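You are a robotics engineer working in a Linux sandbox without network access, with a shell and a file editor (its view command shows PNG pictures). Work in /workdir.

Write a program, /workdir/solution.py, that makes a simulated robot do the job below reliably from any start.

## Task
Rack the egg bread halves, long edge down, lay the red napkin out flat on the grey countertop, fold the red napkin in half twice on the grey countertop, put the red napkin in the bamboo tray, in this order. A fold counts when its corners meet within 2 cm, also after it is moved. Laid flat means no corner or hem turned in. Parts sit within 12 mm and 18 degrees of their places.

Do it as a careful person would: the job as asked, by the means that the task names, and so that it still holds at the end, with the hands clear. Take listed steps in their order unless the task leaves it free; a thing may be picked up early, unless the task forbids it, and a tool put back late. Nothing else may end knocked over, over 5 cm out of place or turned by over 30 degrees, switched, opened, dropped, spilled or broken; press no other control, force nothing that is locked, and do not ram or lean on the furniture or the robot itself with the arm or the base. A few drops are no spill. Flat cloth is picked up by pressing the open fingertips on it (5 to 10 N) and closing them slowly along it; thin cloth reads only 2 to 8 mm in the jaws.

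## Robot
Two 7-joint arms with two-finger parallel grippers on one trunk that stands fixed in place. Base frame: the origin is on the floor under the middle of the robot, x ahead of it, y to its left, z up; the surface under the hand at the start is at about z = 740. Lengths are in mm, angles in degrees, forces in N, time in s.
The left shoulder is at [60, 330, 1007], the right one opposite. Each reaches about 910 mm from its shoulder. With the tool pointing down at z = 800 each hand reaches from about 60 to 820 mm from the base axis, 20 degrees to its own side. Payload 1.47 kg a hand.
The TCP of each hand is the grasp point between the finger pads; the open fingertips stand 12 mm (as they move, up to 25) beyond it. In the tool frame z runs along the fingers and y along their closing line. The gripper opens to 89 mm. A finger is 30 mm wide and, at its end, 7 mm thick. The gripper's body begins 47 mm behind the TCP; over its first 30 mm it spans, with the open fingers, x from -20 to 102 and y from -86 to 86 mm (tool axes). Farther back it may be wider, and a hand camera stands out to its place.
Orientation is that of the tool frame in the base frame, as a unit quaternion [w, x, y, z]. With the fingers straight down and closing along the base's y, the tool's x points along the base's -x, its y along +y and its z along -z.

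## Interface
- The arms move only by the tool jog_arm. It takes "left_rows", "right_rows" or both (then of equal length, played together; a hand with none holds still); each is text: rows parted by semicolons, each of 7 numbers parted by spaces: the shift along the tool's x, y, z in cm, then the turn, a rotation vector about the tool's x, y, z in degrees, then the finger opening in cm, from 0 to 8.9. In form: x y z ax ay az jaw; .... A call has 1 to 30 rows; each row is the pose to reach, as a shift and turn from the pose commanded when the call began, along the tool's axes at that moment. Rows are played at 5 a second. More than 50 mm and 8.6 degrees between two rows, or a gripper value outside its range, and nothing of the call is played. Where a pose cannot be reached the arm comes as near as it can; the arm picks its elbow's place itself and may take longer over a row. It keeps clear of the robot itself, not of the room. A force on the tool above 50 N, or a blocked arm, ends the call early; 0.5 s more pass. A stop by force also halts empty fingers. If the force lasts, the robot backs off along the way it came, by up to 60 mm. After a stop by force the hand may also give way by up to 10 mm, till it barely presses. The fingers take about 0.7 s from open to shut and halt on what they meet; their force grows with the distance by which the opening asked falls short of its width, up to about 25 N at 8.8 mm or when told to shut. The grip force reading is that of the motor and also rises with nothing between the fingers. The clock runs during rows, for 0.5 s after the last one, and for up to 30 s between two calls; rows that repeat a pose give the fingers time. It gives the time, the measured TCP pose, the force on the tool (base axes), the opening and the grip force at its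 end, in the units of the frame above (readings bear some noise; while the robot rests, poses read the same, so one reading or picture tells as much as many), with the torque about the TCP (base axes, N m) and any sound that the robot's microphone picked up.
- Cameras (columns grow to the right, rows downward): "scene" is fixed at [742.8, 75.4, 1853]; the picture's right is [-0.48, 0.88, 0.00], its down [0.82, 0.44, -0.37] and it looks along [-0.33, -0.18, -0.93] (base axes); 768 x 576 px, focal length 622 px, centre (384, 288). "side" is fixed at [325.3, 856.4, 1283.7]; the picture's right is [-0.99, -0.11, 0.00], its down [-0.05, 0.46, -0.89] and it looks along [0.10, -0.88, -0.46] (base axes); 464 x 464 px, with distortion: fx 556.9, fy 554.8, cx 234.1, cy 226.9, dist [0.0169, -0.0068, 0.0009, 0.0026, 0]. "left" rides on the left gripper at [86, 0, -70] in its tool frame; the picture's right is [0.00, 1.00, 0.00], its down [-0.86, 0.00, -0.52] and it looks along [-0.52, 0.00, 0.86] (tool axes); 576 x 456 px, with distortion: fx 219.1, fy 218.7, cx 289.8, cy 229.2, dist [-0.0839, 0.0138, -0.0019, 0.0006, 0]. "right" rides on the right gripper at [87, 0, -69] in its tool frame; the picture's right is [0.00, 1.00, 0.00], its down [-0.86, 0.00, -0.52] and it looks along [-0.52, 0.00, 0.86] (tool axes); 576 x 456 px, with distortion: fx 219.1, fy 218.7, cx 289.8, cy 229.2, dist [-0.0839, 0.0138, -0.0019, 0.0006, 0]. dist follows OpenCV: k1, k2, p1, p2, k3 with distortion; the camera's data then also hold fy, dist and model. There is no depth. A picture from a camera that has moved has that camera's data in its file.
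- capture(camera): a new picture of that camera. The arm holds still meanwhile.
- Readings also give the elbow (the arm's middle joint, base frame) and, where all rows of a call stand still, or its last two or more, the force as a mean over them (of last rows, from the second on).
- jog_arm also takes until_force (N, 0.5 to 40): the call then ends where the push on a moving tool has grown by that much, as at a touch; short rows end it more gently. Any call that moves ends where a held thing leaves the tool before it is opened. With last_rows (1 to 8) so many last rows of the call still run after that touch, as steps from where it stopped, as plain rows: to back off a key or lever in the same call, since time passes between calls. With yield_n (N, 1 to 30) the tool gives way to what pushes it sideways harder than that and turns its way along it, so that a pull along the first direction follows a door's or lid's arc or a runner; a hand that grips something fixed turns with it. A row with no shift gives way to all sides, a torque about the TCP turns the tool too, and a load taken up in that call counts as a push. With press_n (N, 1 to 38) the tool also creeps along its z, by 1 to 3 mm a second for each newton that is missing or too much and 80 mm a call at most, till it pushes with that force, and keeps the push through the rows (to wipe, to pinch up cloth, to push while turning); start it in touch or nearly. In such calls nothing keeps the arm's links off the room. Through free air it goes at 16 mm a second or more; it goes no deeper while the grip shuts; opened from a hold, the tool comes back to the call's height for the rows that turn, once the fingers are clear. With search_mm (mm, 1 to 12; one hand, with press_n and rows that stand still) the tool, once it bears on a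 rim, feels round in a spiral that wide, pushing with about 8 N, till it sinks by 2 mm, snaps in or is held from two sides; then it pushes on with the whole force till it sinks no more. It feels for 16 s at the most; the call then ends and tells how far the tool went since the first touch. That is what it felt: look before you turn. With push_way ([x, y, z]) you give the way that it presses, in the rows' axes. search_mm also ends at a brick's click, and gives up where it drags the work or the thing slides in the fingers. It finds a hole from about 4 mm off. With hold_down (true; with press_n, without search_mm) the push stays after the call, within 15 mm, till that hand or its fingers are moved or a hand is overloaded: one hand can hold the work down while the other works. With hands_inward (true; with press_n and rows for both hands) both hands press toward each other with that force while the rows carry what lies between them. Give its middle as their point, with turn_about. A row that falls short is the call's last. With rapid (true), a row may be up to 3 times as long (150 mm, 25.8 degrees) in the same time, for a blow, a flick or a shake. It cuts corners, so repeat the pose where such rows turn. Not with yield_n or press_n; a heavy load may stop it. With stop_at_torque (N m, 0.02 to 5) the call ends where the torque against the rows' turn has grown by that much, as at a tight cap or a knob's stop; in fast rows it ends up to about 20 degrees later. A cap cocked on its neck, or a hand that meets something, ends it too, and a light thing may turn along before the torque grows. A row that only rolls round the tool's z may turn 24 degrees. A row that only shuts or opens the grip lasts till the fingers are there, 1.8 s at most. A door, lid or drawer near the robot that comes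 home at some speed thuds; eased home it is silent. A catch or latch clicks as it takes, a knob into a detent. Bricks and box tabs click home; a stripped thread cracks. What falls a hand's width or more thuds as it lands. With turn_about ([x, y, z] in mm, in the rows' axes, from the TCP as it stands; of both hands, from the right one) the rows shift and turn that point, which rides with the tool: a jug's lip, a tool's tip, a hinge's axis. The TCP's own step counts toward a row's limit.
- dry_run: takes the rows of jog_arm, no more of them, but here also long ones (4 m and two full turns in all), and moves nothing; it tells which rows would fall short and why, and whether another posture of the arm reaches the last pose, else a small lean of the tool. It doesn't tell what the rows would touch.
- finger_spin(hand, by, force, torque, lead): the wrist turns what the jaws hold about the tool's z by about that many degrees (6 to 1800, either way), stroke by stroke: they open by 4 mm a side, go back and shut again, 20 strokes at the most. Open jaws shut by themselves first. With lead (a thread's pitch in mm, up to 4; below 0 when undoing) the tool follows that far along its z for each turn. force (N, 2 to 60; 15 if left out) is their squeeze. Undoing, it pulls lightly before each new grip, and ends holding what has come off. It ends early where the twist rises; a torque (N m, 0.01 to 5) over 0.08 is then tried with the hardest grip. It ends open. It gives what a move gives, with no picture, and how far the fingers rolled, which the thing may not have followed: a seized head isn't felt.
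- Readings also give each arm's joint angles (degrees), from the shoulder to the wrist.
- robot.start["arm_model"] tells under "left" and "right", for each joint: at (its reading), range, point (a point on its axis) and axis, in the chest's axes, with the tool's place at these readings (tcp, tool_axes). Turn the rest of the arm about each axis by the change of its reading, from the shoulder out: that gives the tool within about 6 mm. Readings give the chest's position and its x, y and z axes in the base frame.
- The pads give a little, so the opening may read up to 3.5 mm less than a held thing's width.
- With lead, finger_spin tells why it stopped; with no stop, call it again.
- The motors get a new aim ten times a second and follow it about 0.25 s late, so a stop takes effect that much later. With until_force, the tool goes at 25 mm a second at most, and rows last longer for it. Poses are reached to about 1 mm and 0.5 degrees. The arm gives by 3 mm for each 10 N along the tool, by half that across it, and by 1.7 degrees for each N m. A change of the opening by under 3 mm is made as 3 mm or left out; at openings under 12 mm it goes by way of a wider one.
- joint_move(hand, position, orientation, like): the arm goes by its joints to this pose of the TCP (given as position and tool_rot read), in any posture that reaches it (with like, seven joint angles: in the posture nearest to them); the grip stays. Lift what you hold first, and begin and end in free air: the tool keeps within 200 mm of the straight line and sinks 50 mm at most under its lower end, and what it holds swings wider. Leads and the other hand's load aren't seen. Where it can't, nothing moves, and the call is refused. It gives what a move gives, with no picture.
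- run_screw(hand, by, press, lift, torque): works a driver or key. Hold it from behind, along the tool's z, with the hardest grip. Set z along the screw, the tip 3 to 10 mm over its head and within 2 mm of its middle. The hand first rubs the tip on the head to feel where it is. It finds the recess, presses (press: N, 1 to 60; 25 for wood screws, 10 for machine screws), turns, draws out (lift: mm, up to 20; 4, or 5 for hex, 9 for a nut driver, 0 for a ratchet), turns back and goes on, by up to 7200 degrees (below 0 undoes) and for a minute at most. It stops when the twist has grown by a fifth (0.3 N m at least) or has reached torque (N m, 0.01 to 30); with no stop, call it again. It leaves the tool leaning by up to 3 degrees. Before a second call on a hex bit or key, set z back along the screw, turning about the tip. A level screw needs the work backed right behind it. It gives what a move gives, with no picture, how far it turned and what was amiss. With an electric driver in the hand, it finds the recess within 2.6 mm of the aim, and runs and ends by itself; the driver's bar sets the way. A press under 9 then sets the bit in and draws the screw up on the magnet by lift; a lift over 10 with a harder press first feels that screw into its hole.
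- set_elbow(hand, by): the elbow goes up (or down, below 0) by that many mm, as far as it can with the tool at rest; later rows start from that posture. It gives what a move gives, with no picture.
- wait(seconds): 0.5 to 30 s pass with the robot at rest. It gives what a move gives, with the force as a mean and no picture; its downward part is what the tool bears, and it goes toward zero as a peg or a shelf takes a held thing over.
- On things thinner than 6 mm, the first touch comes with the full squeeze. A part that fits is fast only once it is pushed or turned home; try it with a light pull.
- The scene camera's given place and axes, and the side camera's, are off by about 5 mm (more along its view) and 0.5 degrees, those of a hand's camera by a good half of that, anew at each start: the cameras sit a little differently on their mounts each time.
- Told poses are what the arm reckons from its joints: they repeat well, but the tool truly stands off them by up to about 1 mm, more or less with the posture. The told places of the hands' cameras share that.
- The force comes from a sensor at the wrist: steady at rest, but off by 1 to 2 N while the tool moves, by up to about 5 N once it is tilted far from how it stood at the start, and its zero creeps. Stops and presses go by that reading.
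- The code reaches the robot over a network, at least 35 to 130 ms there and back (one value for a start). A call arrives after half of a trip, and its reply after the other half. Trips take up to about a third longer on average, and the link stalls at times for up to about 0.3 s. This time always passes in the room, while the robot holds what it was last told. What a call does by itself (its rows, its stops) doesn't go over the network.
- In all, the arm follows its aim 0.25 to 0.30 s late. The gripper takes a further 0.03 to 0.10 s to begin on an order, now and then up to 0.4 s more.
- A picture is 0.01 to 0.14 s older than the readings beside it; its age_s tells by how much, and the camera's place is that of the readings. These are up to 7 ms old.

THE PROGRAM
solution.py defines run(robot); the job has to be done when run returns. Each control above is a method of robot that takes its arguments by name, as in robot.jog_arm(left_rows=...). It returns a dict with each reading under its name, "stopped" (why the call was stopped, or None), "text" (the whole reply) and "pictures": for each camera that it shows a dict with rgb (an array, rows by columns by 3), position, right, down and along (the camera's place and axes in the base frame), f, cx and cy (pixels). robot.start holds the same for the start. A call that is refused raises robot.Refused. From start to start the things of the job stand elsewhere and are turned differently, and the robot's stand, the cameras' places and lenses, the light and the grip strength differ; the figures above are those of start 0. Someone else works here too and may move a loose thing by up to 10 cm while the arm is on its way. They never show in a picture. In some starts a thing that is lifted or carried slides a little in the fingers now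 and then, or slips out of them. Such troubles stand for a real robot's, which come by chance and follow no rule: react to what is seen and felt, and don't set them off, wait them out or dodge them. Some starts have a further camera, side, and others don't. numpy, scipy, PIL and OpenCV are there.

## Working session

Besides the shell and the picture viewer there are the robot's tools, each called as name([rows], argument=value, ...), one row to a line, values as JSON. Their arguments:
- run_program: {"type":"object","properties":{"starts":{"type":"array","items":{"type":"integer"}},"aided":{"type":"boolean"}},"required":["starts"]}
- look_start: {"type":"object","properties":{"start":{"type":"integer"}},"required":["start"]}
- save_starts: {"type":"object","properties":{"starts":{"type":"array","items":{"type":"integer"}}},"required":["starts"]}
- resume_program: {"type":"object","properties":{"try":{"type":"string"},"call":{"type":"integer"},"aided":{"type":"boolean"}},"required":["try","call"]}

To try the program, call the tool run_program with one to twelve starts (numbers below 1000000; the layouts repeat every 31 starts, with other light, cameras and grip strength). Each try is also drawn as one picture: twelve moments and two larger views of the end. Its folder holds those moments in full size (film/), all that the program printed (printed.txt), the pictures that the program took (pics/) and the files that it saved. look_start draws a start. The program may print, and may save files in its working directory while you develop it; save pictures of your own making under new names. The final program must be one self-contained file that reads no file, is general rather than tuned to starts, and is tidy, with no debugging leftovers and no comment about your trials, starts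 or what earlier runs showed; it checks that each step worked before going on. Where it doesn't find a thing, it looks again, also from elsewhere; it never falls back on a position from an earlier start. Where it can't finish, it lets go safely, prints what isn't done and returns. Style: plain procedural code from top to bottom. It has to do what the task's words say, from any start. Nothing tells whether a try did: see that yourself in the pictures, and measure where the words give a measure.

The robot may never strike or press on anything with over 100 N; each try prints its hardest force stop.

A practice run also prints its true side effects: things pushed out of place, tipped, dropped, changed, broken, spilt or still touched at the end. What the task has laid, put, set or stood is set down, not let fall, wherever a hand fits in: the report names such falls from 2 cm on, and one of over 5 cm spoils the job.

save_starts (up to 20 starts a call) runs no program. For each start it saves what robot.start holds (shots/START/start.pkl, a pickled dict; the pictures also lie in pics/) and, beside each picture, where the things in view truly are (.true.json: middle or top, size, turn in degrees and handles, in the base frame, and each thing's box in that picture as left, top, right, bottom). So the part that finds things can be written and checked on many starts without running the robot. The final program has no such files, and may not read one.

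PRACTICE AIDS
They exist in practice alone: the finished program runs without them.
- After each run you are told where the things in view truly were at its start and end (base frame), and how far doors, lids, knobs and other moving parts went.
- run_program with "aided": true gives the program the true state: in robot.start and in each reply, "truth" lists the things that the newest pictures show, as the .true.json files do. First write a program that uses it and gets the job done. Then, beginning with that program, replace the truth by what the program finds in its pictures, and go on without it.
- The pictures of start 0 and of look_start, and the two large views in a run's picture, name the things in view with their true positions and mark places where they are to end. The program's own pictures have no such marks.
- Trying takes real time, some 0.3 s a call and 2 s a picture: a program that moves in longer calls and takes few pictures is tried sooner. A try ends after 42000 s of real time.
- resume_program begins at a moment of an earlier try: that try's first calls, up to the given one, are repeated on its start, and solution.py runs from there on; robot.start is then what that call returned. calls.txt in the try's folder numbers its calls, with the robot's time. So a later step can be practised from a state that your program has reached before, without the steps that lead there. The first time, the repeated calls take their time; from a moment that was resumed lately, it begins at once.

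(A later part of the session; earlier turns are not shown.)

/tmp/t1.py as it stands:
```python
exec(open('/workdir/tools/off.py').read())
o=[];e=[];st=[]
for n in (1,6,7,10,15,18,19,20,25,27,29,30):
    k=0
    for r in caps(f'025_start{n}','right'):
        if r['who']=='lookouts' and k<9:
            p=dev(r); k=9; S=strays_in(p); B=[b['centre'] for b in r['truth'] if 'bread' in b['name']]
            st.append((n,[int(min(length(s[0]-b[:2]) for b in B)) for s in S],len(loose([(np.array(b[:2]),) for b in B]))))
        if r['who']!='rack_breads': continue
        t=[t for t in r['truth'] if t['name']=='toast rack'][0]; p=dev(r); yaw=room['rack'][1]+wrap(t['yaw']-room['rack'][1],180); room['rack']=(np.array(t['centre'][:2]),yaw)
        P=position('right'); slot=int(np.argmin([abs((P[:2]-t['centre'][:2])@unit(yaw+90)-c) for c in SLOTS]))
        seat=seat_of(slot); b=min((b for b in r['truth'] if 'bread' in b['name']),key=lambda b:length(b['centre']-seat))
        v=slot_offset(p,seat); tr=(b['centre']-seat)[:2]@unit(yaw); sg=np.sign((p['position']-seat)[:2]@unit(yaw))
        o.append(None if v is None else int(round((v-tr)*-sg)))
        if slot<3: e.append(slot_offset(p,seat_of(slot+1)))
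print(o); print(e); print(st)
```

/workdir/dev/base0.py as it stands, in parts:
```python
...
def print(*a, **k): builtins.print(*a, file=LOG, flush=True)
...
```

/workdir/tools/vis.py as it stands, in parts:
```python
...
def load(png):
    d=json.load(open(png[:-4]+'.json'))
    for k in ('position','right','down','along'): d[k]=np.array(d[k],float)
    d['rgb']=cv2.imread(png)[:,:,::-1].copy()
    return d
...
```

```bash
cd /workdir; cat src/e_eyes.py src/f_cloth.py
```

```text
# ---------------------------------------------------------------- seeing the napkin
#
# The napkin is checked, with a pale stripe along two of its hems and red squares along the other two.
# A place on it is measured from the corner between the pale hems. A mark is such a place with the way in from it.

PERIOD, STRIPE = 33.0, 10.0
CORNERS = [(a, b) for a in (0, SIDE) for b in (0, SIDE)]
HEMS = [((SIDE + PERIOD + STRIPE) / 2, b) for b in (0, SIDE)]
Mark = collections.namedtuple('Mark', 'score xy yaw place')


def pattern(place, along, inward):
    """The tone of napkin and countertop at offsets from a place on the napkin's rim."""
    a, b = (start + (-offset if start == SIDE else offset) for start, offset in zip(place, (along, inward)))
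    pale = sum(ramp(np.abs(wrap(c - STRIPE / 2, PERIOD)), STRIPE / 2 + 2.6, STRIPE / 2 - 2.6) for c in (a, b))
    depth = np.minimum(np.minimum(a, SIDE - a), np.minimum(b, SIDE - b))
    return (np.log1p(np.interp(pale, [0, 1, 2], [8.8, 2.6, 1.1]) * ramp(depth, -2.6, 2.6)) / math.log(11)).astype(np.float32)


def marks(picture, centre, half, places, yaws=range(0, 360, 6), pitch=2.0, size=42, least=0.6):
    """Where these corners, or places on a hem, lie bare on the countertop; the best first."""
    first = -10 if places[0] in CORNERS else -size / 2 - 2
    along, inward = np.meshgrid(first + np.arange(0, size + 8 + 2 * (first == -10), pitch), np.arange(-10, size, pitch))
    grid, found = plane((0, 0), half + 50, 0, pitch), []
    tones = {place: pattern(place, along, inward) for place in places}
    for yaw in yaws:
        points = spot(centre, TABLE + 2) + grid @ level(yaw).T
        image = sample(picture, 'tone', points)
        power, hidden = (cv2.boxFilter(layer, -1, along.shape[::-1], anchor=(0, 0), normalize=False)[:1 - along.shape[0], :1 - along.shape[1]]
                         for layer in (image * image, 1 - sample(picture, 'seen', points)))
        for place, tone in tones.items():
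            energy = (tone * tone).sum()
            shared = cv2.matchTemplate(image, tone, cv2.TM_CCORR)
            gain = np.clip(shared / energy, 0.8, 1.1)
            misfit = np.sqrt(np.maximum(power - 2 * gain * shared + gain * gain * energy, 0) / energy) / gain
            score = 1 - misfit - 5 * hidden / tone.size
            for row, column in np.argwhere((score > least) & (score == cv2.dilate(score, disc(3)))):
                xy = points[row, column, :2] - first * unit(yaw) + 10 * unit(yaw + 90)
                if np.abs(xy - centre).max() < half:
                    found.append(Mark(float(score[row, column]), xy, yaw, place))
    return apart(found)


def apart(found):
    """The marks that have no better one close by, the best first."""
    kept = []
    for mark in sorted(found, key=lambda mark: -mark.score):
        if all(length(mark.xy - other.xy) > 18 for other in kept):
            kept.append(mark)
    return kept


def napkin_in(picture):
    points = plane((560, room['lane'] + 350), 560, TABLE + 10, 4)
    parts = blobs(closed(sample(picture, 'red', points) * sample(picture, 'seen', points) > 0.5, 4), 150)
    return [(points[parts[0]].min(0) + points[parts[0]].max(0))[:2] / 2] if parts else None


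def cloth_in(pictures, centre):
    """A grid round the centre and the part of it that the napkin covers, each half as its own hand sees it."""
    points = plane(centre, 280, TABLE + 2, 2)
    left, right = (sample(pictures[hand], 'tone', points) * sample(pictures[hand], 'seen', points) for hand in HANDS)
    tone = np.where(points[..., 1] > centre[1], left, right)
    parts = blobs(opened(closed(tone > 0.4, 4), 2), 600)
    return points, ndimage.binary_fill_holes(parts[0]) if parts else None


def view_napkin(robot):
    """Looks at the napkin from both sides; returns the two pictures and the points that it covers."""
    for _ in range(5):
        centre = room['napkin']
        for hand in sorted(HANDS, key=lambda hand: (position(hand)[1] - centre[1]) * SIDES[hand]):
            point = spot(centre + (0, 85 * SIDES[hand]), 935)
            move(robot, {hand: at(z=max(position(hand)[2], 850), jaw=88)})
            repose(robot, hand, at(point, point[2], 90 * SIDES[hand], reach_lean(hand, point)))
        pictures = {hand: look(robot, hand) for hand in HANDS}
        points, cloth = cloth_in(pictures, centre)
        if cloth is None:
            found = search(robot, napkin_in)
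            if not found:
                break
            room['napkin'] = found[0]
            continue
        room['napkin'] = (points[cloth].min(0) + points[cloth].max(0))[:2] / 2
        if length(room['napkin'] - centre) < 45:
            return pictures, points[cloth][:, :2]
    raise Trouble('the napkin was not found')


def marks_on(pictures, cloth, places, least):
    """The marks round the napkin, each from the hand on its side."""
    centre, half = room['napkin'], np.ptp(cloth, axis=0).max() / 2 + 15
    return apart(mark for hand in HANDS for mark in marks(pictures[hand], centre, half, places, least=least)
                 if (mark.xy[1] - centre[1]) * SIDES[hand] > -35 and np.abs(cloth - mark.xy).max(1).min() < 12)


# ---------------------------------------------------------------- handling cloth

Grip = collections.namedtuple('Grip', 'xy yaw width')


def squeeze(robot, hands):
    """Shuts again the jaws that have halted with too little force."""
    weak = [hand for hand in hands if now[hand + '_grasp_force'] < 12]
    if weak:
        play(robot, {hand: [[0, 0, 0, 0, 0, 0, jaw] for jaw in (3.3, 0, 0)] for hand in weak})


def lean_for(hand, grip):
    """The lean with which a hand gets both fingertips down for this grip; None if it cannot."""
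    leans = leans_to_reach(hand, spot(grip.xy, TABLE), grip.yaw, 2)
    fits = leans and length(leans[0]) <= 8 and length(grip.xy - shoulder(hand)[:2]) > 240
    return sum(leans) if fits and abs(wrap(grip.yaw - outward(hand, grip.xy))) < 170 else None


def over(hand, grip, height):
    """The waypoint with the open fingertips this far above the countertop."""
    lean = lean_for(hand, grip)
    axes = frame(grip.yaw, (0, 0) if lean is None else lean)
    tip = spot(grip.xy, TABLE + height + 13 * abs(axes[2, 0]))
    return pose(tip - tip_length(grip.width) * axes[:, 2], axes, grip.width)


def gather(robot, grips):
    """Presses the open fingertips on the cloth and closes them slowly along it."""
    move(robot, {hand: over(hand, grip, 30) for hand, grip in grips.items()})
    move(robot, {hand: over(hand, grip, 4) for hand, grip in grips.items()}, step=15)
    dwell(robot, grips, 3, press_n=7)
    count = int(max(grip.width for grip in grips.values()) / 5)
    play(robot, {hand: [[0, 0, tip_length(grip.width) - tip_length(jaw), 0, 0, k % 2, jaw]
                        for k, jaw in enumerate(np.linspace(grip.width, 0, count + 1)[1:])]
                 for hand, grip in grips.items()}, press_n=7)
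    play(robot, {hand: [[0, 0, -rise, 0, 0, 0, 0] for rise in (1.5, 3, 4, 4, 4)] for hand in grips})
    squeeze(robot, grips)


def has_cloth(hand):
    return jaws[hand] == 0 and opening(hand) > 0.7


def pinch(robot, grips):
    """Pinches up the cloth, again with a hand that has too little of it; True if all hands have some."""
    for least in (None, 1.3, 0.7):
        poor = {hand: grip for hand, grip in grips.items() if least is None or opening(hand) < least}
        if poor:
            if least: say('  again', [opening(hand) for hand in poor])
            gather(robot, poor)
    return all(has_cloth(hand) for hand in grips)


def together(robot, steps, **options):
    """Moves the hands through steps, each of which holds a waypoint for every one of them."""
    return move(robot, {hand: [step[hand] for step in steps] for hand in steps[0]}, **options)


def smooth_off(robot, outwards):
    """Opens the hands while they press lightly, which draws out the pleats that they made."""
    dwell(robot, outwards, 2, press_n=4)
    play(robot, {hand: [[0, np.sign(axes_of(hand)[:2, 1] @ way) * jaw / 2, tip_length(0) - tip_length(jaw), 0, 0, 0, jaw]
                        for jaw in np.linspace(0, 44, 10)[1:]] for hand, way in outwards.items()}, press_n=4)
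    move(robot, {hand: [at(z=position(hand)[2] + 15), at(z=850)] for hand in outwards}, step=25)


def let_go(robot):
    """Lowers what cloth the hands hold, opens them and takes them up."""
    holding = [hand for hand in HANDS if has_cloth(hand)]
    if holding:
        move(robot, {hand: reaching(hand, position(hand)[:2], 800) for hand in holding}, step=25)
        move(robot, {hand: at(z=775) for hand in holding}, step=5, until_force=4)
    dwell(robot, HANDS, 2, 40)
    move(robot, {hand: at(z=max(position(hand)[2], 860)) for hand in HANDS})


def tauten(robot, most):
    """Draws the hands apart till the cloth between them is straight; returns their distance."""
    span = (position('left') - position('right'))[:2]
    way = span / length(span)
    if length(span) < most:
        move(robot, {'left': at(position('right')[:2] + way * most)}, step=3.5, until_force=2.5)
    dwell(robot, HANDS, 2)
    pull = (force('right') - force('left'))[:2] @ way / 2
    return length((position('left') - position('right'))[:2]) - max(pull - 1, 0)


# ---------------------------------------------------------------- laying the napkin flat

Hold = collections.namedtuple('Hold', 'score xy tangent colour end')


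def holds_on(pictures, cloth, corners):
    """Places to take the napkin by. A tangent has the cloth on its left; end is -1 or 1 where a hem starts or ends."""
    holds = [Hold(mark.score, mark.xy, mark.yaw, mark.place[1], -1) for mark in corners]
    holds += [Hold(mark.score, mark.xy, mark.yaw - 90, mark.place[0], 1) for mark in corners]
    holds += [Hold(mark.score, mark.xy, mark.yaw, mark.place[1], 0) for mark in marks_on(pictures, cloth, HEMS, 0.79)]
    for way in range(0, 360, 15):
        reach = cloth @ unit(way)
        rim = cloth[reach > reach.max() - 5]
        middle = rim[np.linalg.norm(rim - rim.mean(0), axis=1).argmin()]
        if (np.linalg.norm(cloth - middle + 14 * unit(way), axis=1) < 20).sum() > 240:
            holds.append(Hold(0.7, middle, way + 90, None, 0))
    return holds


def grip_at(hold, turn=0):
    return Grip(hold.xy - hold.end * 32 * unit(hold.tangent) + 13 * unit(hold.tangent + 90), hold.tangent - 90 + turn, 40)


def on_one_hem(first, last):
    chord = last.xy - first.xy
    bends = wrap(heading(chord) - first.tangent), wrap(last.tangent - heading(chord))
    return (first.end <= 0 <= last.end and {first.colour, last.colour} - {None} != {0, SIDE} and -35 < min(bends) and max(bends) < 80
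            and length(chord) < (SIDE + 15) * unit(0.35 * sum(bends))[0])


def best_pair(holds):
    """Grips for both hands on one hem, as far apart as can be, and the way (1 or -1 along x) to lay it down."""
    choices = []
    for first, last in filter(lambda pair: on_one_hem(*pair), itertools.permutations(holds, 2)):
        for way, (right, left) in ((1, (first, last)), (-1, (last, first))):
            grips = {'left': grip_at(left, 90 - 90 * way), 'right': grip_at(right, 90 - 90 * way)}
            span = grips['left'].xy - grips['right'].xy
            twist = abs(wrap(heading(span) - 90))
            if length(span) > 125 and twist < 110:
                sure = sum(900 * (min(hold.score, 0.87) - 0.87) + abs(hold.end) * np.interp(hold.score, [0.74, 0.8], [40, 150]) for hold in (first, last))
                choices.append((min(length(span), 220) + sure - twist / 2 + 10 * way, grips, way, last.end - first.end))
    for _, grips, way, corners in sorted(choices, key=lambda choice: -choice[0])[:40]:
        if all(lean_for(hand, grips[hand]) is not None for hand in HANDS):
            return grips, way, corners
    return None


def lay_out(robot, grips, way, corners):
    """Lifts the napkin by one hem, draws that straight and lays the napkin down behind it."""
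    move(robot, {hand: over(hand, grip, 110) for hand, grip in grips.items()})
    if not pinch(robot, grips):
        return let_go(robot)
    say('  grips', opening('left'), opening('right'))
    top = 1100 if corners == 2 else 1140
    end = room['work'] + (150 * way, 0)
    middle, span = (position('left') + position('right'))[:2] / 2, (position('left') - position('right'))[:2]
    high = end - (280 * way, 0)

    def both(centre, z, gap, turned=0.0):
        across = unit(90 + wrap(heading(span) - 90) * turned)
        return {hand: reaching(hand, centre + SIDES[hand] * gap / 2 * across, z, wrap(grips[hand].yaw) * turned) for hand in HANDS}

    gap = length(span)
    rise = [both(middle + (high - middle) * t * t, 770 + (top - 770) * t, gap, 1 - t) for t in (0.25, 0.5, 0.75, 1)]
    if not together(robot, rise, step=35):
        together(robot, rise[-1:], step=35)
    squeeze(robot, [hand for hand in HANDS if has_cloth(hand)])
    if all(has_cloth(hand) for hand in HANDS):
        gap = tauten(robot, SIDE - 30)
    say('  gap', round(length(span)), round(gap), opening('left'), opening('right'))
    path = [both(end - (back * way, 0), z, gap) for back, z in ((430, top), (375, top - 40), (300, 1035), (25, 778), (0, 768))]
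    together(robot, path[:1], step=30, hold=1)
    if not together(robot, path[1:], step=30):
        together(robot, path[3:], step=30)
    smooth_off(robot, {hand: unit(90 * SIDES[hand]) for hand in HANDS})
    room['napkin'] = room['work']


def pull_over(robot, holds):
    """Pulls the napkin across the working place with one hand, which also draws it out."""
    toward = room['work'] - room['napkin']
    way = unit(heading(toward) if length(toward) > 60 else -90 * np.sign(room['napkin'][1] - room['work'][1] or 1))
    choices = [(hold.score + abs(hold.end) / 10 + (hold.xy - room['napkin']) @ way / 300 - length(hold.xy - shoulder(hand)[:2]) / 5000,
                hand, grip_at(hold)._replace(yaw=easy_yaw(hand, hold.xy, hold.tangent - 90))) for hold in holds for hand in HANDS]
    choices = [choice for choice in choices if lean_for(*choice[1:]) is not None]
    if not choices:
        raise Trouble('the napkin is out of reach')
    _, hand, grip = max(choices, key=lambda choice: choice[0])
    say('  one hand', hand, grip.xy.round())
    stand_aside(robot, 'left' if hand == 'right' else 'right')
    move(robot, {hand: over(hand, grip, 90)})
    if pinch(robot, {hand: grip}):
        end = room['work'] + 120 * way - (30, 0)
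        top = 800 if length(toward) > 150 else 960
        move(robot, {hand: [reaching(hand, grip.xy + 15 * way, top), reaching(hand, end - 15 * way, 790), reaching(hand, end, 768)]}, step=25)
        smooth_off(robot, {hand: way})
        room['napkin'] = room['work'] - (30, 0)
    else:
        let_go(robot)


def square_of(corners, cloth):
    """The corners from the near right one round to the near left one if the napkin lies flat and square, else None."""
    corners = sorted(corners[:4], key=lambda mark: heading(mark.xy - room['napkin']))
    if len(corners) < 4 or min(mark.score for mark in corners) < 0.8 or 4 * len(cloth) < 0.95 * SIDE ** 2:
        return None
    hems = zip(corners, corners[1:] + corners[:1])
    flat = all(abs(length(end.xy - start.xy) - SIDE) < 13 and start.place[1] == end.place[0] for start, end in hems)
    placed = length(room['napkin'] - room['work']) < 130 and abs(heading(corners[1].xy - corners[0].xy)) < 30
    return corners if flat and placed else None


def flatten(robot):
    """Lays the napkin out flat; returns its corners."""
    for _ in range(room['passes']):
        pictures, cloth = view_napkin(robot)
        corners = marks_on(pictures, cloth, CORNERS, 0.74)
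        say('view', TRUTH['red napkin']['lies_open'], [round(100 * m.score) for m in corners])
        square = square_of(corners, cloth)
        if square:
            return square
        holds = holds_on(pictures, cloth, corners)
        pair = length(room['napkin'] - room['work']) < 360 and best_pair(holds)
        if pair:
            say('  pair', *pair[1:])
            lay_out(robot, *pair)
        else:
            pull_over(robot, holds)
    raise Trouble('the napkin does not lie flat')
```

```bash
cd /workdir; cat src/g_folds.py; echo ------; cat dev/d5.py; echo ------; cat dev/t1.py
```

```text
# ---------------------------------------------------------------- folding
#
# For each fold the napkin is lifted along its middle line, so that its halves hang side by side, and laid down again.

Edge = collections.namedtuple('Edge', 'xy tangent colour pale')


def hem_between(start, end):
    """The hem from one corner to the next: its middle, its heading, its colour and which way its pale end lies."""
    return Edge((start.xy + end.xy) / 2, heading(end.xy - start.xy), start.place[1], 1 if start.place[0] else -1)


def aim_at(robot, edges, depth, width):
    """Hovers over the middle of each edge and finds it anew by the checks; returns the grips, or None if it has moved."""
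    def grip_for(xy, tangent):
        return Grip(xy + depth * unit(tangent + 90), tangent - 90, width)

    move(robot, {hand: over(hand, grip_for(edge.xy, edge.tangent), 62) for hand, edge in edges.items()}, hold=1)
    grips = {}
    for hand, edge in edges.items():
        aside = edge.pale * (PERIOD - STRIPE) / 2
        found = marks(look(robot, hand), edge.xy + aside * unit(edge.tangent), 9, [(HEMS[0][0], edge.colour)],
                      edge.tangent + np.arange(-6, 7, 2), pitch=1.0, size=38)
        say('  aim', hand, found and (round(found[0].score, 2), (found[0].xy - edge.xy - aside * unit(edge.tangent)).round().tolist()))
        if not found:
            return None
        grips[hand] = grip_for(found[0].xy - aside * unit(found[0].yaw), (found[0].yaw + edge.tangent) / 2)
    return grips


def fold_once(robot, corners):
    """Folds the flat napkin so that its crease lies on the near side."""
    grips = aim_at(robot, {'right': hem_between(*corners[:2]), 'left': hem_between(*corners[2:])}, 15, 40)
    if not grips or not pinch(robot, grips):
        return let_go(robot)
    say('  grips', opening('left'), opening('right'))
    gap = length((position('left') - position('right'))[:2])
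    crease = room['work'] - (125, 0)

    def both(back, z, lean):
        return {hand: reaching(hand, crease + (back, SIDES[hand] * gap / 2), z, 90 * SIDES[hand], (-lean, 0)) for hand in HANDS}

    if not (move(robot, {hand: at(z=900) for hand in HANDS}, step=25) and together(robot, [both(260, 945, 0)], step=25, turn=5, hold=1)
            and together(robot, [both(215, 905, 0), both(150, 885, 5), both(25, 776, 25), both(0, 772, 25)], step=22)):
        return let_go(robot)
    move(robot, {hand: at(z=774, jaw=18) for hand in HANDS}, hold=2)
    together(robot, [both(-30, 820, 25), both(-20, 870, 10)], step=20)
    room['napkin'] = crease + (78, 0)
    return True


def crease_of(robot, corners):
    """Looks at the halved napkin; returns its crease if its corners meet, else None."""
    pictures, cloth = view_napkin(robot)
    middle, long, short, yaw = box_of(cloth)
    far = unit(wrap(yaw - 90, 180))
    tops = [marks(pictures[hand], middle + far * short / 2 + SIDES[hand] * long / 2 * unit(heading(far) + 90), 22, [corner.place],
                  heading(far) + 180 + (SIDES[hand] - 1) * 45 + np.arange(-9, 10, 3), least=0.5)
            for hand, corner in (('right', corners[1]), ('left', corners[2]))]
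    C = ncorners(); say('half', round(long), round(short), [round(t[0].score, 2) for t in tops if t], 'true', sorted(round(length(a - b)) for a, b in itertools.combinations(C, 2))[:2])
    if not all(tops) or long > SIDE + 16 or not SIDE / 2 - 8 < short < SIDE / 2 + 12:
        return None
    hem = hem_between(tops[0][0], tops[1][0])
    return Edge(hem.xy - far * ((hem.xy - middle) @ far + short / 2), heading(far) - 90, SIDE - hem.colour, -hem.pale)


def clamp(robot, hand, xy, yaw, lean):
    """Closes a hand on a ridge of cloth, with the fingertips just clear of the countertop."""
    move(robot, {hand: at(xy, TABLE + 77, yaw, lean, 44)})
    move(robot, {hand: at(z=TABLE + 7 + tip_length(44))}, step=25, hold=1)
    play(robot, {hand: [[0, 0, tip_length(44) - tip_length(jaw), 0, 0, k % 2, jaw]
                        for k, jaw in enumerate([*np.linspace(44, 0, 8)[1:], 0, 0, 0])]})
    squeeze(robot, [hand])
    return has_cloth(hand)


def fold_again(robot, crease):
    """Folds the halved napkin: the left hand raises the middle of the crease, and the right takes the ridge that forms."""
    far = unit(crease.tangent + 90)
    repose(robot, 'right', reaching('right', crease.xy + 195 * far, 900, heading(far), 8 * far))
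    repose(robot, 'left', at(crease.xy + 10 * far, 880, heading(-far), (0, 0)))
    for depth, width in room['tries']:
        grips = aim_at(robot, {'left': crease}, depth, width)
        if not grips:
            return False
        gather(robot, grips)
        say('  M', depth, width, opening('left'))
        if 2.45 < opening('left') < 5:
            break
        dwell(robot, ['left'], 2, press_n=4)
        play(robot, {'left': [[0, 0, tip_length(0) - tip_length(jaw), 0, 0, k % 2, jaw] for k, jaw in enumerate(np.linspace(0, width, 10)[1:])]}, press_n=4)
        move(robot, {'left': at(z=800)}, step=15)
    else:
        return False
    peak = position('left')[:2] - 35 * far
    move(robot, {'left': at(peak, 800, lean=-15 * far), 'right': at(crease.xy + 150 * far, 850)}, step=10, hold=1)
    look(robot, 'right'); info = nap()
    if not (has_cloth('left') and clamp(robot, 'right', peak + room['s'] * far, heading(far), 4 * far)):
        return let_go(robot)
    say('  E', opening('right'), opening('left'), info)
    span = position('left') - position('right')
    slope = math.degrees(math.asin(span[2] / length(span)))
    rest, gap = length(span) * unit(0.4 * slope)[::-1]
    leans = {'left': -15 - 0.6 * slope, 'right': 4 - 0.6 * slope}

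    def both(centre, z, along, lean=0):
        return {hand: at(centre - SIDES[hand] * gap / 2 * along, z + (hand == 'left') * rest * min((z - 770) / 90, 1),
                         heading(-SIDES[hand] * along), leans[hand] * along + (0, -lean)) for hand in HANDS}

    end, ahead = room['work'] + (-70, -140), unit(0)
    if not (together(robot, [both((position('left') + position('right'))[:2] / 2, 860, far)], step=20)
            and together(robot, [both(end + (0, 260), 930, ahead)], step=22, turn=5, hold=1)
            and together(robot, [both(end + (0, back), z, ahead, lean)
                                 for back, z, lean in ((215, 890, 0), (130, 868, 0), (25, 785, 20), (0, 778, 20))], step=22)):
        return let_go(robot)
    dwell(robot, HANDS, 2, 26)
    together(robot, [both(end - (0, 45), 825, ahead, 20), both(end - (0, 30), 890, ahead, 10)], step=18)
    move(robot, {'left': at(position('left')[:2] + (-20, 170), 940, -140, (0, 0)), 'right': at(position('right')[:2] + (20, 0), 920, lean=(0, 0))})
    room['napkin'] = end + (10, 78)
    return True


def quarter_of(robot):
    pictures, cloth = view_napkin(robot)
    middle, long, short, yaw = box_of(cloth)
    say('quarter', round(long), round(short), 'true', spread(), nap())
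    left = unit(90 + wrap(yaw, 90))
    return Edge(middle + left * ((cloth - middle) @ left).min(), heading(left) - 90, None, None)


# ---------------------------------------------------------------- into the tray

def take_edge(robot, edge):
    """With one fingertip on the countertop beside a folded edge, the other draws that edge up against it."""
    inward, width = unit(edge.tangent + 90), room['din'] + 14
    grip = Grip(edge.xy + (width / 2 - 14) * inward, edge.tangent, width)
    move(robot, {'right': over('right', grip, 60)})
    move(robot, {'right': over('right', grip, 7)}, step=25)
    dwell(robot, ['right'], 3, press_n=6)
    side = np.sign(axes_of('right')[:2, 1] @ inward)
    play(robot, {'right': [[0, side * (width - max(jaw, 5)) / 2, tip_length(width) - tip_length(jaw), 0, 0, 0, jaw]
                           for jaw in np.linspace(width, 0, 11)[1:]]}, press_n=6)
    play(robot, {'right': [[0, 0, -rise, 0, 0, 0, 0] for rise in (1.5, 3, 4, 4, 4)]})
    squeeze(robot, ['right'])
    say('  edge', opening('right'))
    return has_cloth('right')


def track_tray(picture):
    """Renews the tray's place from a near picture; False if it is not seen."""
    picture['seen'] = picture['seen'] * ~grown(closed(picture['red'] > 0.5, 12), 8)
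    middle, yaw, quality = find_lying(picture, 'warm', TRAY, 20, room['tray'][0], 260)
    say('  tray', (middle - TRUTH['bamboo tray']['centre'][:2]).round(), round(wrap(yaw - TRUTH['bamboo tray']['yaw'], 90)), round(quality, 2))
    if quality > 0.6:
        room['tray'] = middle, wrap(yaw, 90)
    return quality > 0.6


def put_in_tray(robot, edge):
    """Carries the folded napkin by its last crease and lays it into the tray."""
    stand_aside(robot, 'left')
    repose(robot, 'right', at(edge.xy, 900, edge.tangent, (0, 0)))
    if not take_edge(robot, edge):
        return let_go(robot)
    start, out = position('right')[:2], unit(edge.tangent - 90)
    move(robot, {'right': [at(start + 10 * out, 812), at(start - 20 * out, 900), at(z=990)]}, step=22)
    info = nap() if look(robot, 'scene') else ''
    middle, yaw = room['tray']
    move(robot, {'right': reaching('right', middle + (-30, 70), 990, yaw + 90, 12 * unit(yaw))}, step=30, turn=5, hold=2)
    track_tray(look(robot, 'right'))
    say('  hang', opening('right'), info)
    middle, yaw = room['tray']
    way = unit(yaw)
    path = [at(middle + along * way, z, yaw + 90, lean * way) for along, z, lean in room['path']]
    move(robot, {'right': path[:2]}, step=22, hold=1)
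    for leg in room['legs']:
        move(robot, {'right': path[slice(*leg)]}, step=14)
        look(robot, 'scene'); say('   ', ((ncorners() - spot(middle, 745)) @ level(yaw)).round().astype(int).tolist())
    dwell(robot, ['right'], 2, 26)
    move(robot, {'right': [pose(position('right') - 45 * axes_of('right')[:, 2]), at(middle + (0, 40), 930, lean=(0, 0), jaw=88)]}, step=22, hold=2)
    look(robot, 'right'); look(robot, 'scene')
    say('TRAY', spread(), nap(), ((np.array(TRUTH['red napkin']['centre'][:2]) - middle) @ level(yaw)[:2, :2]).round(), TRUTH['red napkin']['top_z'])
    return True
------
import json
def rec(**kw):
    with open('rec.jsonl', 'a') as fh: fh.write(json.dumps(kw, default=lambda a: np.round(a, 2).tolist()) + '\n')
def gather2(robot, grips, ways, V):
    move(robot, {hand: over(hand, grip, 30) for hand, grip in grips.items()})
    move(robot, {hand: over(hand, grip, 4) for hand, grip in grips.items()}, step=15)
    dwell(robot, grips, 3, press_n=7)
    tq = {h: (axes_of(h).T @ now[h + '_torque'])[0] * np.sign(axes_of(h)[:2, 1] @ ways[h]) for h in grips}
    count = int(max(grip.width for grip in grips.values()) / 5)
    play(robot, {hand: [[0, V['bias'] * np.sign(axes_of(hand)[:2, 1] @ ways[hand]) * (grip.width - max(jaw, 3)) / 2, tip_length(grip.width) - tip_length(jaw), 0, 0, k % 2, jaw]
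                        for k, jaw in enumerate(np.linspace(grip.width, 0, count + 1)[1:])]
                 for hand, grip in grips.items()}, press_n=7)
    play(robot, {hand: [[0, 0, -rise, 0, 0, 0, 0] for rise in (1.5, 3, 4, 4, 4)] for hand in grips})
    first = {h: opening(h) for h in grips}
    squeeze(robot, grips)
    V.setdefault('pinch', []).append({h: (tq[h], first[h], opening(h)) for h in grips})
def lay_out(robot, grips, way, corners, V):
    move(robot, {hand: over(hand, grip, 110) for hand, grip in grips.items()})
    ways = {h: unit(grips[h].yaw - 90 * SIDES[h]) for h in HANDS}
    gather2(robot, grips, ways, V)
    for _ in range(2):
        poor = {h: g for h, g in grips.items() if opening(h) < 1.3}
        if poor:
            move(robot, {hand: over(hand, grip, 62) for hand, grip in poor.items()}, hold=1)
            for h in poor: look(robot, h)
            V.setdefault('missed', []).append((list(poor), ncorners()))
            gather2(robot, poor, ways, V)
    if not all(has_cloth(h) for h in HANDS):
        return let_go(robot)
    top = 1110 if corners == 2 else 1150
    end = room['work'] + (150 * way, 0)
    middle, span = (position('left') + position('right'))[:2] / 2, (position('left') - position('right'))[:2]
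    high = end - (280 * way, 0)
    def both(centre, z, gap, lean, turned=0.0):
        across = unit(90 + wrap(heading(span) - 90) * turned)
        return {hand: reaching(hand, centre + SIDES[hand] * gap / 2 * across, z, wrap(grips[hand].yaw) * turned, (lean * way, 0)) for hand in HANDS}
    gap = length(span); L = V['lean']
    rise = [both(middle + (high - middle) * t * t, 770 + (top - 770) * t, gap, L * t, 1 - t) for t in (0.25, 0.5, 0.75, 1)]
    V['rise'] = together(robot, rise, step=35)
    if not V['rise']:
        together(robot, rise[-1:], step=35)
    squeeze(robot, [hand for hand in HANDS if has_cloth(hand)])
    if all(has_cloth(hand) for hand in HANDS):
        gap = tauten(robot, SIDE - 30)
    V['gap'] = (length(span), gap, opening('left'), opening('right'))
    back = end[0] - max(room['front'] - 115, 135) - 25 if way > 0 else 440
    V['there'] = together(robot, [both(end - (back * way, 0), top, gap, L)], step=30, hold=3)
    look(robot, 'scene'); V['hang'] = ((ncorners() - (position('left') + position('right')) / 2) * [way, 1, 1])
    touch = 740 - np.sort(V['hang'][:, 2])[:2].mean() if corners == 2 else 1055
    V['touch'] = touch
    legs = ((back, touch - 60, L), (back - 140, touch - 70, L)) if way > 0 else ((back, touch + 22, L), (back - 190, touch - 35, L))
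    path = [both(end - (back * way, 0), z, gap - inward, lean) for back, z, lean, inward in
            [(*leg, 0) for leg in legs] + [(110, 865, L / 2, 0), (25, 790, 0, 0), (12, 782, 0, V['inward'] / 5), (0, 768, 0, V['inward']), (0, 767, 0, 0)]]
    V['ok'] = together(robot, path, step=30)
    if not V['ok']:
        together(robot, path[-4:], step=30)
    smooth_off(robot, {hand: unit(90 * SIDES[hand]) for hand in HANDS})
    room['napkin'] = room['work']
def wheel(robot):
    centre = room['napkin']
    def both(turn, z, share):
        return {hand: at(centre + (room['work'] - centre) * share + 105 * unit(90 * SIDES[hand] + turn), z, 90 * SIDES[hand] + turn, (0, 0), 30) for hand in HANDS}
    a = together(robot, [both(-45, 830, 0), both(-45, 772, 0)], step=30)
    dwell(robot, HANDS, 3, press_n=3)
    b = together(robot, [both(turn, KEEP, (turn + 45) / 90) for turn in range(-35, 46, 10)], step=15, turn=5.5, press_n=3)
    move(robot, {hand: at(z=850) for hand in HANDS}, step=25)
    room['napkin'] = room['work']
    return a, b
def main(robot):
    survey(robot)
    k = ORDER.index(START)
    room['work'] = np.array([np.clip(room['front'] + 190, 520, 565), 75])
    room['napkin'] = search(robot, napkin_in)[0]
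    V = None; out = []; last = 0; n = 0; wheels = 0
    while True:
        pictures, cloth = view_napkin(robot)
        corners = marks_on(pictures, cloth, CORNERS, 0.74)
        flat = bool(square_of(corners, cloth))
        if V:
            scores = [(marks(pictures['left' if q[1] > room['napkin'][1] else 'right'], q[:2], 10, CORNERS, least=0.5) + [Mark(0, 0, 0, 0)])[0].score for q in ncorners()]
            rec(**V, open=TRUTH['red napkin']['lies_open'], flat=flat, scores=np.array(scores), after=ncorners() - spot(room['work'], 741))
        out.append(f"{TRUTH['red napkin']['lies_open']}{'F' if flat else ''}")
        if n == 7 or wheels > 4: break
        holds = holds_on(pictures, cloth, corners)
        if flat: holds = [h for h in holds if (h.xy[0] - room['napkin'][0]) * last < 0] or holds
        pair = length(room['napkin'] - room['work']) < 360 and best_pair(holds)
        V = None
        if pair and 4 * len(cloth) > 0.7 * SIDE ** 2 and (pair[1] == last == -1 or (flat and k % 3 == 0 and not wheels)):
            wheels += 1; out.append('W' + str(wheel(robot) == (True, True))[0]); continue
        n += 1
        if pair:
            V = dict(n=n, way=pair[1], corners=pair[2], before=TRUTH['red napkin']['lies_open'], lean=(25, 48)[(k + n // 2) % 2], bias=1, inward=(30, 0, 30)[(k // 2 + n // 2) % 3], land='',
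                     grips={h: (g.xy, g.yaw) for h, g in pair[0].items()}, start=ncorners())
            last = pair[1]; out.append('+-'[last < 0] + str(pair[2]))
            lay_out(robot, *pair, V)
        else:
            pull_over(robot, holds)
    say(*out)
ORDER = [32, 39, 42, 51, 46, 48, 33, 35, 37, 40, 43, 58]
------
def restore(run, n):
    fh = open(f'/workdir/runs/{run}/caps.pkl', 'rb'); best = None
    while True:
        try: r = pickle.load(fh)
        except EOFError: break
        if r['n'] <= n: best = r
    greys.update(best['greys']); mounts.update(best['mounts']); room.update(best['room'])
    now['arm_model'] = best['now']['arm_model']; now['chest position'] = best['now']['chest position']
    for t in best['truth']: TRUTH[t['name']] = t
def main(robot):
    restore(f'029_start{START}', CALL[START])
    look(robot, 'scene')
    room['din'] = 16
    room['path'] = [(-140, 985, 22), (-150, 935, 22), (-100, 930, 22), (-55, 910, 22), (-15, 875, 22), (15, 830, 22), (45, 795, 20), (80, 783, 20)]
    room['legs'] = [(2, 3), (3, 5), (5, 7), (7, 8)]
    put_in_tray(robot, quarter_of(robot))
CALL = {36: 75, 38: 98, 45: 120, 47: 141, 41: 125, 33: 115}
```

```bash
cd /workdir; ls runs | tail -70 | tr '\n' ' '; echo; for d in runs/029_* runs/028_* runs/027_*; do echo "== $d"; grep -E "half|  M |  E |quarter|TRAY" $d/printed.txt | cut -c1-170; done; cat dev/d2.py dev/d3.py | head -80
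```

```text
026_start1 026_start10 026_start16 026_start19 026_start20 026_start23 026_start27 026_start29 026_start6 027_start1 027_start10 027_start14 027_start16 027_start2 027_start20 027_start23 027_start25 027_start3 027_start4 027_start5 027_start7 028_start1 028_start10 028_start11 028_start14 028_start16 028_start2 028_start20 028_start25 028_start3 028_start5 028_start7 028_start8 029_start32 029_start33 029_start34 029_start36 029_start38 029_start39 029_start41 029_start42 029_start45 029_start47 029_start51 029_start56 030_start36 031_start32 031_start33 031_start35 031_start37 031_start39 031_start40 031_start42 031_start43 031_start44 031_start47 031_start51 031_start56 032_start32 032_start33 032_start35 032_start37 032_start39 032_start40 032_start42 032_start43 032_start46 032_start48 032_start51 032_start58 
== runs/029_start32
== runs/029_start33
half 340 172 [0.87, 0.83] true [2, 6]
  M 11 50 2.0
  M 6 50 2.0
  M 17 50 4.8
  E 2.8 4.8 [[571,201,741],[570,197,745],[558,-88,742],[562,-87,741]]
quarter 177 169 true 14 [[613,58,742],[611,55,746],[605,47,741],[606,54,741]]
TRAY 33 [[407,-373,746],[403,-378,751],[428,-357,746],[420,-361,747]] [ 4. -5.] 767.0
== runs/029_start34
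half 340 170 [0.89, 0.75] true [7, 7]
  M 6 50 2.0
  M 11 44 2.0
  M 17 50 2.4
== runs/029_start36
half 340 170 [0.85, 0.87] true [4, 6]
  M 17 50 3.9
  E 3.9 3.9 [[527,-77,741],[532,190,741],[532,195,742],[530,-75,742]]
quarter 171 171 true 17 [[564,47,742],[563,55,741],[564,54,743],[567,38,741]]
TRAY 54 [[315,-387,746],[314,-387,746],[304,-382,746],[357,-393,746]] [ 7. -6.] 778.0
== runs/029_start38
half 340 170 [0.88, 0.87] true [2, 4]
  M 11 50 2.8
  E 3.2 2.8 [[542,-73,741],[543,190,741],[544,192,742],[544,-71,742]]
quarter 172 172 true 15 [[583,42,741],[584,43,742],[586,41,742],[587,28,741]]
TRAY 57 [[381,-378,746],[372,-388,746],[376,-377,747],[429,-383,746]] [ 4. -0.] 772.0
== runs/029_start39
== runs/029_start41
half 340 169 [0.8, 0.87] true [3, 7]
  M 6 50 2.3
  M 11 44 2.7
  E 9.7 2.7 [[534,-81,741],[537,187,741],[535,189,741],[534,-74,742]]
quarter 175 172 true 20 [[577,49,741],[574,49,742],[574,44,744],[581,30,741]]
TRAY 44 [[390,-585,746],[372,-601,746],[395,-592,749],[415,-592,746]] [ 5. -9.] 787.0
== runs/029_start42
== runs/029_start45
half 340 168 [0.85, 0.89] true [1, 2]
  M 17 50 2.9
  E 3.3 2.9 [[553,-74,741],[553,189,741],[552,189,742],[553,-73,742]]
quarter 170 169 true 11 [[593,32,741],[594,35,741],[592,34,743],[592,24,741]]
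TRAY 72 [[393,-508,746],[389,-490,749],[392,-482,752],[429,-544,747]] [4. 4.] 784.0
== runs/029_start47
half 340 170 [0.89, 0.87] true [3, 5]
  M 11 50 2.8
  E 2.8 2.8 [[526,-71,741],[530,192,741],[532,192,743],[532,-72,742]]
quarter 170 170 true 12 [[562,36,741],[569,41,742],[568,39,744],[568,29,741]]
TRAY 50 [[283,-382,757],[259,-397,750],[261,-382,753],[308,-389,746]] [5. 3.] 775.0
== runs/029_start51
== runs/029_start56
half 338 172 [0.9, 0.87] true [1, 5]
== runs/028_start1
== runs/028_start10
== runs/028_start11
== runs/028_start14
== runs/028_start16
== runs/028_start2
== runs/028_start20
== runs/028_start25
== runs/028_start3
== runs/028_start5
== runs/028_start7
== runs/028_start8
== runs/027_start1
== runs/027_start10
== runs/027_start14
== runs/027_start16
== runs/027_start2
== runs/027_start20
== runs/027_start23
== runs/027_start25
== runs/027_start3
== runs/027_start4
== runs/027_start5
== runs/027_start7
ORDER = [1, 2, 3, 5, 7, 10, 14, 16, 20, 25, 8, 11]
def main(robot):
    survey(robot)
    k = ORDER.index(START % 31) if START % 31 in ORDER else 0
    room.update(variant=k, inset=(22, 32, 42)[k % 3], passes=4)
    room['work'] = np.array([np.clip(room['front'] + 190, 520, 565), 70])
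    room['napkin'] = search(robot, napkin_in)[0]
    say('variant', room['inset'], k % 2, bool(flatten(robot)))
def main(robot):
    survey(robot)
    k = ORDER.index(START) if START in ORDER else 0
    room.update(passes=6, s=(108, 118)[k // 3 % 2], din=(16, 20)[k % 2])
    room['tries'] = [[(17, 50), (11, 50), (6, 50)], [(11, 50), (6, 50), (17, 50)], [(6, 50), (11, 44), (17, 50)]][k % 3]
    room['path'] = [(-85, 950, 12), (-60, 915, 15), (-20, 885, 18), (62, 795, 20), (80, 783, 20)]
    room['work'] = np.array([np.clip(room['front'] + 190, 520, 565), 60])
    room['napkin'] = search(robot, napkin_in)[0]
    corners = flatten(robot)
    if not fold_once(robot, corners): return say('no fold')
    crease = crease_of(robot, corners)
    if not crease or not fold_again(robot, crease): return say('no fold 2')
    put_in_tray(robot, quarter_of(robot))
ORDER = [32, 33, 34, 36, 38, 41, 45, 47, 51, 56, 39, 42]
```

```bash
cd /workdir; cat tools/off.py tools/views.py; python3 - <<'E'
import json,glob
for s in range(31):
    T=json.load(open(glob.glob(f'shots/{s}/pics/*scene.true.json')[0]))
    T=T['things'] if isinstance(T,dict) and 'things' in T else T
    if s==0: print(json.dumps(T)[:1800])
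    n=[t for t in T if 'bread' in t['name']]
    nap=[t for t in T if t['name']=='red napkin'][0]
    tray=[t for t in T if t['name']=='bamboo tray']
    rack=[t for t in T if t['name']=='toast rack']
    print(s,len(n),[int(v) for v in nap['centre'][:2]],tray and [int(v) for v in tray[0]['centre'][:2]],rack and [int(v) for v in rack[0]['centre'][:2]])
E
```

```text
import sys,glob,json,os,pickle; sys.path.insert(0,'/workdir/tools')
import vis
for f in sorted(glob.glob('/workdir/src/[a-c]_*.py'))+sorted(glob.glob('/workdir/src/[e-y]_*.py')): exec(compile(open(f).read(),f,'exec'))
def truth(n):
    T=json.load(open(f'/workdir/shots/{n}/pics/000_scene.true.json')); return T if isinstance(T,list) else T['things']
def begin(n):
    s=pickle.load(open(f'/workdir/shots/{n}/start.pkl','rb')); now.clear(); note(s); greys.clear(); mounts.clear()
    return {c:develop(p,c) for c,p in s['pictures'].items()}
def caps(run,cam=None,who=None):
    """yields (record, developed picture getter) for the captures of a run"""
    R=[]; fh=open(f'/workdir/runs/{run}/caps.pkl','rb')
    while True:
        try: R.append(pickle.load(fh))
        except EOFError: break
    fs=[f for f in sorted(glob.glob(f'/workdir/runs/{run}/pics/*.png')) if '/000_' not in f][-len(R):]
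    for r,f in zip(R,fs): r['file']=f; r['run']=run
    return [r for r in R if (cam is None or r['camera']==cam) and (who is None or who in r['who'])]
def dev(r):
    now.update(r['now']); greys.clear(); greys.update(r['greys']); mounts.clear(); mounts.update(r['mounts']); room.update(r['room'])
    return develop(vis.load(r['file']),r['camera'])
def show(m): return np.ascontiguousarray(np.swapaxes(m,0,1)[::-1,::-1])
def save(ims,cols,name='a'): cv2.imwrite(f'/workdir/view/{name}.png',vis.grid(ims,cols))
def draw(ps,c,half,pitch,ms=(),T=None,label=''):
    P=plane(c,half,741,pitch); im=None
    for p in ps:
        a=sample(p,'rgb',P)
        if im is None: im=a
        else:
            m=(P[...,1]<c[1]); im[m]=a[m]
    im=show(im)[:,:,::-1].copy()
    px=lambda q:(int((half-(q[1]-c[1]))/pitch),int((half-(q[0]-c[0]))/pitch))
    if T is not None:
        for q in T: cv2.circle(im,px(q),4,(0,255,0),1)
    for m in ms:
        col=(255,255,0) if m.place in CORNERS else (0,255,255)
        cv2.line(im,px(m.xy),px(m.xy+20*unit(m.yaw)),col,1); cv2.line(im,px(m.xy),px(m.xy+20*unit(m.yaw+90)),col,1)
        if m.score: cv2.putText(im,'%d%s'%(m.score*100,''.join('P' if v==0 else 'R' if v==SIDE else '' for v in m.place)),px(m.xy-14*unit(m.yaw+90)+(0,10)),0,0.4,col,1)
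    cv2.putText(im,label,(5,16),0,0.5,(255,255,0),1)
    return im
def ntruth(r): 
    T=[t for t in r['truth'] if t['name']=='red napkin']; return T[0] if T else None
exec(open('/workdir/tools/off.py').read())
run=sys.argv[1]; starts=sys.argv[2].split(','); cols=int(sys.argv[3]); pitch=float(sys.argv[4]) if len(sys.argv)>4 else 1.6
ims=[]
for n in starts:
    R=caps(f'{run}_start{n}',who='view_napkin'); row=[]
    for a,b in zip(R[::2],R[1::2]):
        ps={r['camera']:dev(r) for r in (a,b)}; c=np.array(a['room']['napkin']); T=ntruth(b) or ntruth(a)
        pts,cl=cloth_in(ps,c); ms=[]
        if cl is not None:
            cloth=pts[cl][:,:2]; room['napkin']=(cloth.min(0)+cloth.max(0))/2
            if length(room['napkin']-c)>=45: continue
            ms=marks_on(ps,cloth,CORNERS,0.74)+[m._replace(score=0) for m in marks_on(ps,cloth,HEMS,0.8)]
        row.append(draw([ps['left'],ps['right']],c,210,pitch,ms,T and T['own_corners'],f'{n}'))
    ims+=(row+[0*row[0]]*cols)[:cols] if cols>0 else row[cols:]
save(ims,int(sys.argv[5]) if len(sys.argv)>5 else abs(cols))
[{"name": "toast rack", "centre": [685.0, -398.0, 761.0], "size": [112.0, 128.0, 42.0], "yaw": -78.0, "tilt": 0, "foot_top_z": [740.0, 782.0], "box": [125, 341, 208, 422]}, {"name": "egg bread half", "centre": [324.0, -199.0, 748.0], "size": [93.0, 49.0, 17.0], "yaw": 51.0, "tilt": 0, "foot_top_z": [740.0, 757.0], "box": [342, 244, 380, 292]}, {"name": "egg bread half", "centre": [438.0, -300.0, 748.0], "size": [93.0, 49.0, 17.0], "yaw": 13.0, "tilt": 0, "foot_top_z": [740.0, 757.0], "box": [265, 268, 304, 317]}, {"name": "egg bread half", "centre": [690.0, -153.0, 748.0], "size": [93.0, 49.0, 17.0], "yaw": -110.0, "tilt": 0, "foot_top_z": [740.0, 757.0], "box": [254, 420, 306, 477]}, {"name": "egg bread half",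 "centre": [582.0, -242.0, 748.0], "size": [93.0, 49.0, 17.0], "yaw": -88.0, "tilt": 0, "foot_top_z": [740.0, 757.0], "box": [243, 349, 298, 393]}, {"name": "red napkin", "centre": [486.0, -54.0, 755.0], "corners": [[373.0, -81.0, 750.0], [588.0, -142.0, 741.0], [616.0, 6.0, 763.0], [501.0, 114.0, 741.0]], "top_z": 796.0, "own_corners": [[443.0, -83.0, 741.0], [381.0, -41.0, 755.0], [501.0, 114.0, 741.0], [588.0, -142.0, 741.0]], "lies_open": 0.37, "box": [317, 316, 465, 455]}, {"name": "grey countertop", "top": [548.0, 153.0, 740.0], "size": [1473.0, 680.0], "yaw": 90.0}, {"name": "napkin tray", "top": [336.0, -463.0, 745.0], "size": [210.0, 210.0], "yaw": -91.0}, {"name": "bamboo tray", "centre": [336.0, -463.0, 755.0], "size": [220.0, 220.0, 30.0], "yaw": -91.0, "tilt": 0, "foot_top_z": [740.0, 770.0], "box": [167, 149, 315, 280]}]
0 4 [486, -54] [336, -463] [685, -398]
1 4 [562, 29] [400, -410] [621, -436]
2 4 [571, -47] [496, -434] [723, -414]
3 4 [534, -13] [420, -406] [643, -430]
4 4 [524, 42] [438, -414] [690, -427]
5 4 [478, -71] [369, -458] [616, -468]
6 4 [477, 77] [329, -362] [694, -312]
7 4 [531, -44] [458, -453] [823, -426]
8 4 [557, 8] [397, -398] [612, -381]
9 4 [540, -10] [433, -420] [775, -483]
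10 4 [585, -252] [450, -660] [804, -589]
11 4 [613, -35] [460, -450] [762, -439]
12 4 [485, 8] [400, -410] [734, -372]
13 4 [507, -27] [366, -444] [694, -342]
14 4 [622, -168] [466, -557] [720, -510]
15 4 [455, 64] [350, -360] [563, -347]
16 4 [443, 1] [340, -452] [684, -419]
17 4 [514, 26] [400, -410] [612, -385]
18 4 [551, -5] [404, -402] [774, -316]
19 4 [489, -30] [353, -460] [599, -431]
20 4 [584, 16] [500, -410] [785, -358]
21 4 [438, 35] [352, -400] [621, -379]
22 4 [482, 64] [337, -406] [589, -378]
23 4 [534, 72] [424, -347] [661, -321]
24 4 [584, -50] [451, -418] [726, -446]
25 4 [470, -406] [328, -866] [585, -844]
26 4 [541, 57] [494, -348] [719, -312]
27 4 [619, -68] [516, -516] [844, -498]
28 4 [535, -55] [363, -463] [693, -360]
29 4 [600, 34] [501, -405] [740, -370]
30 4 [567, 18] [438, -467] [656, -513]
```

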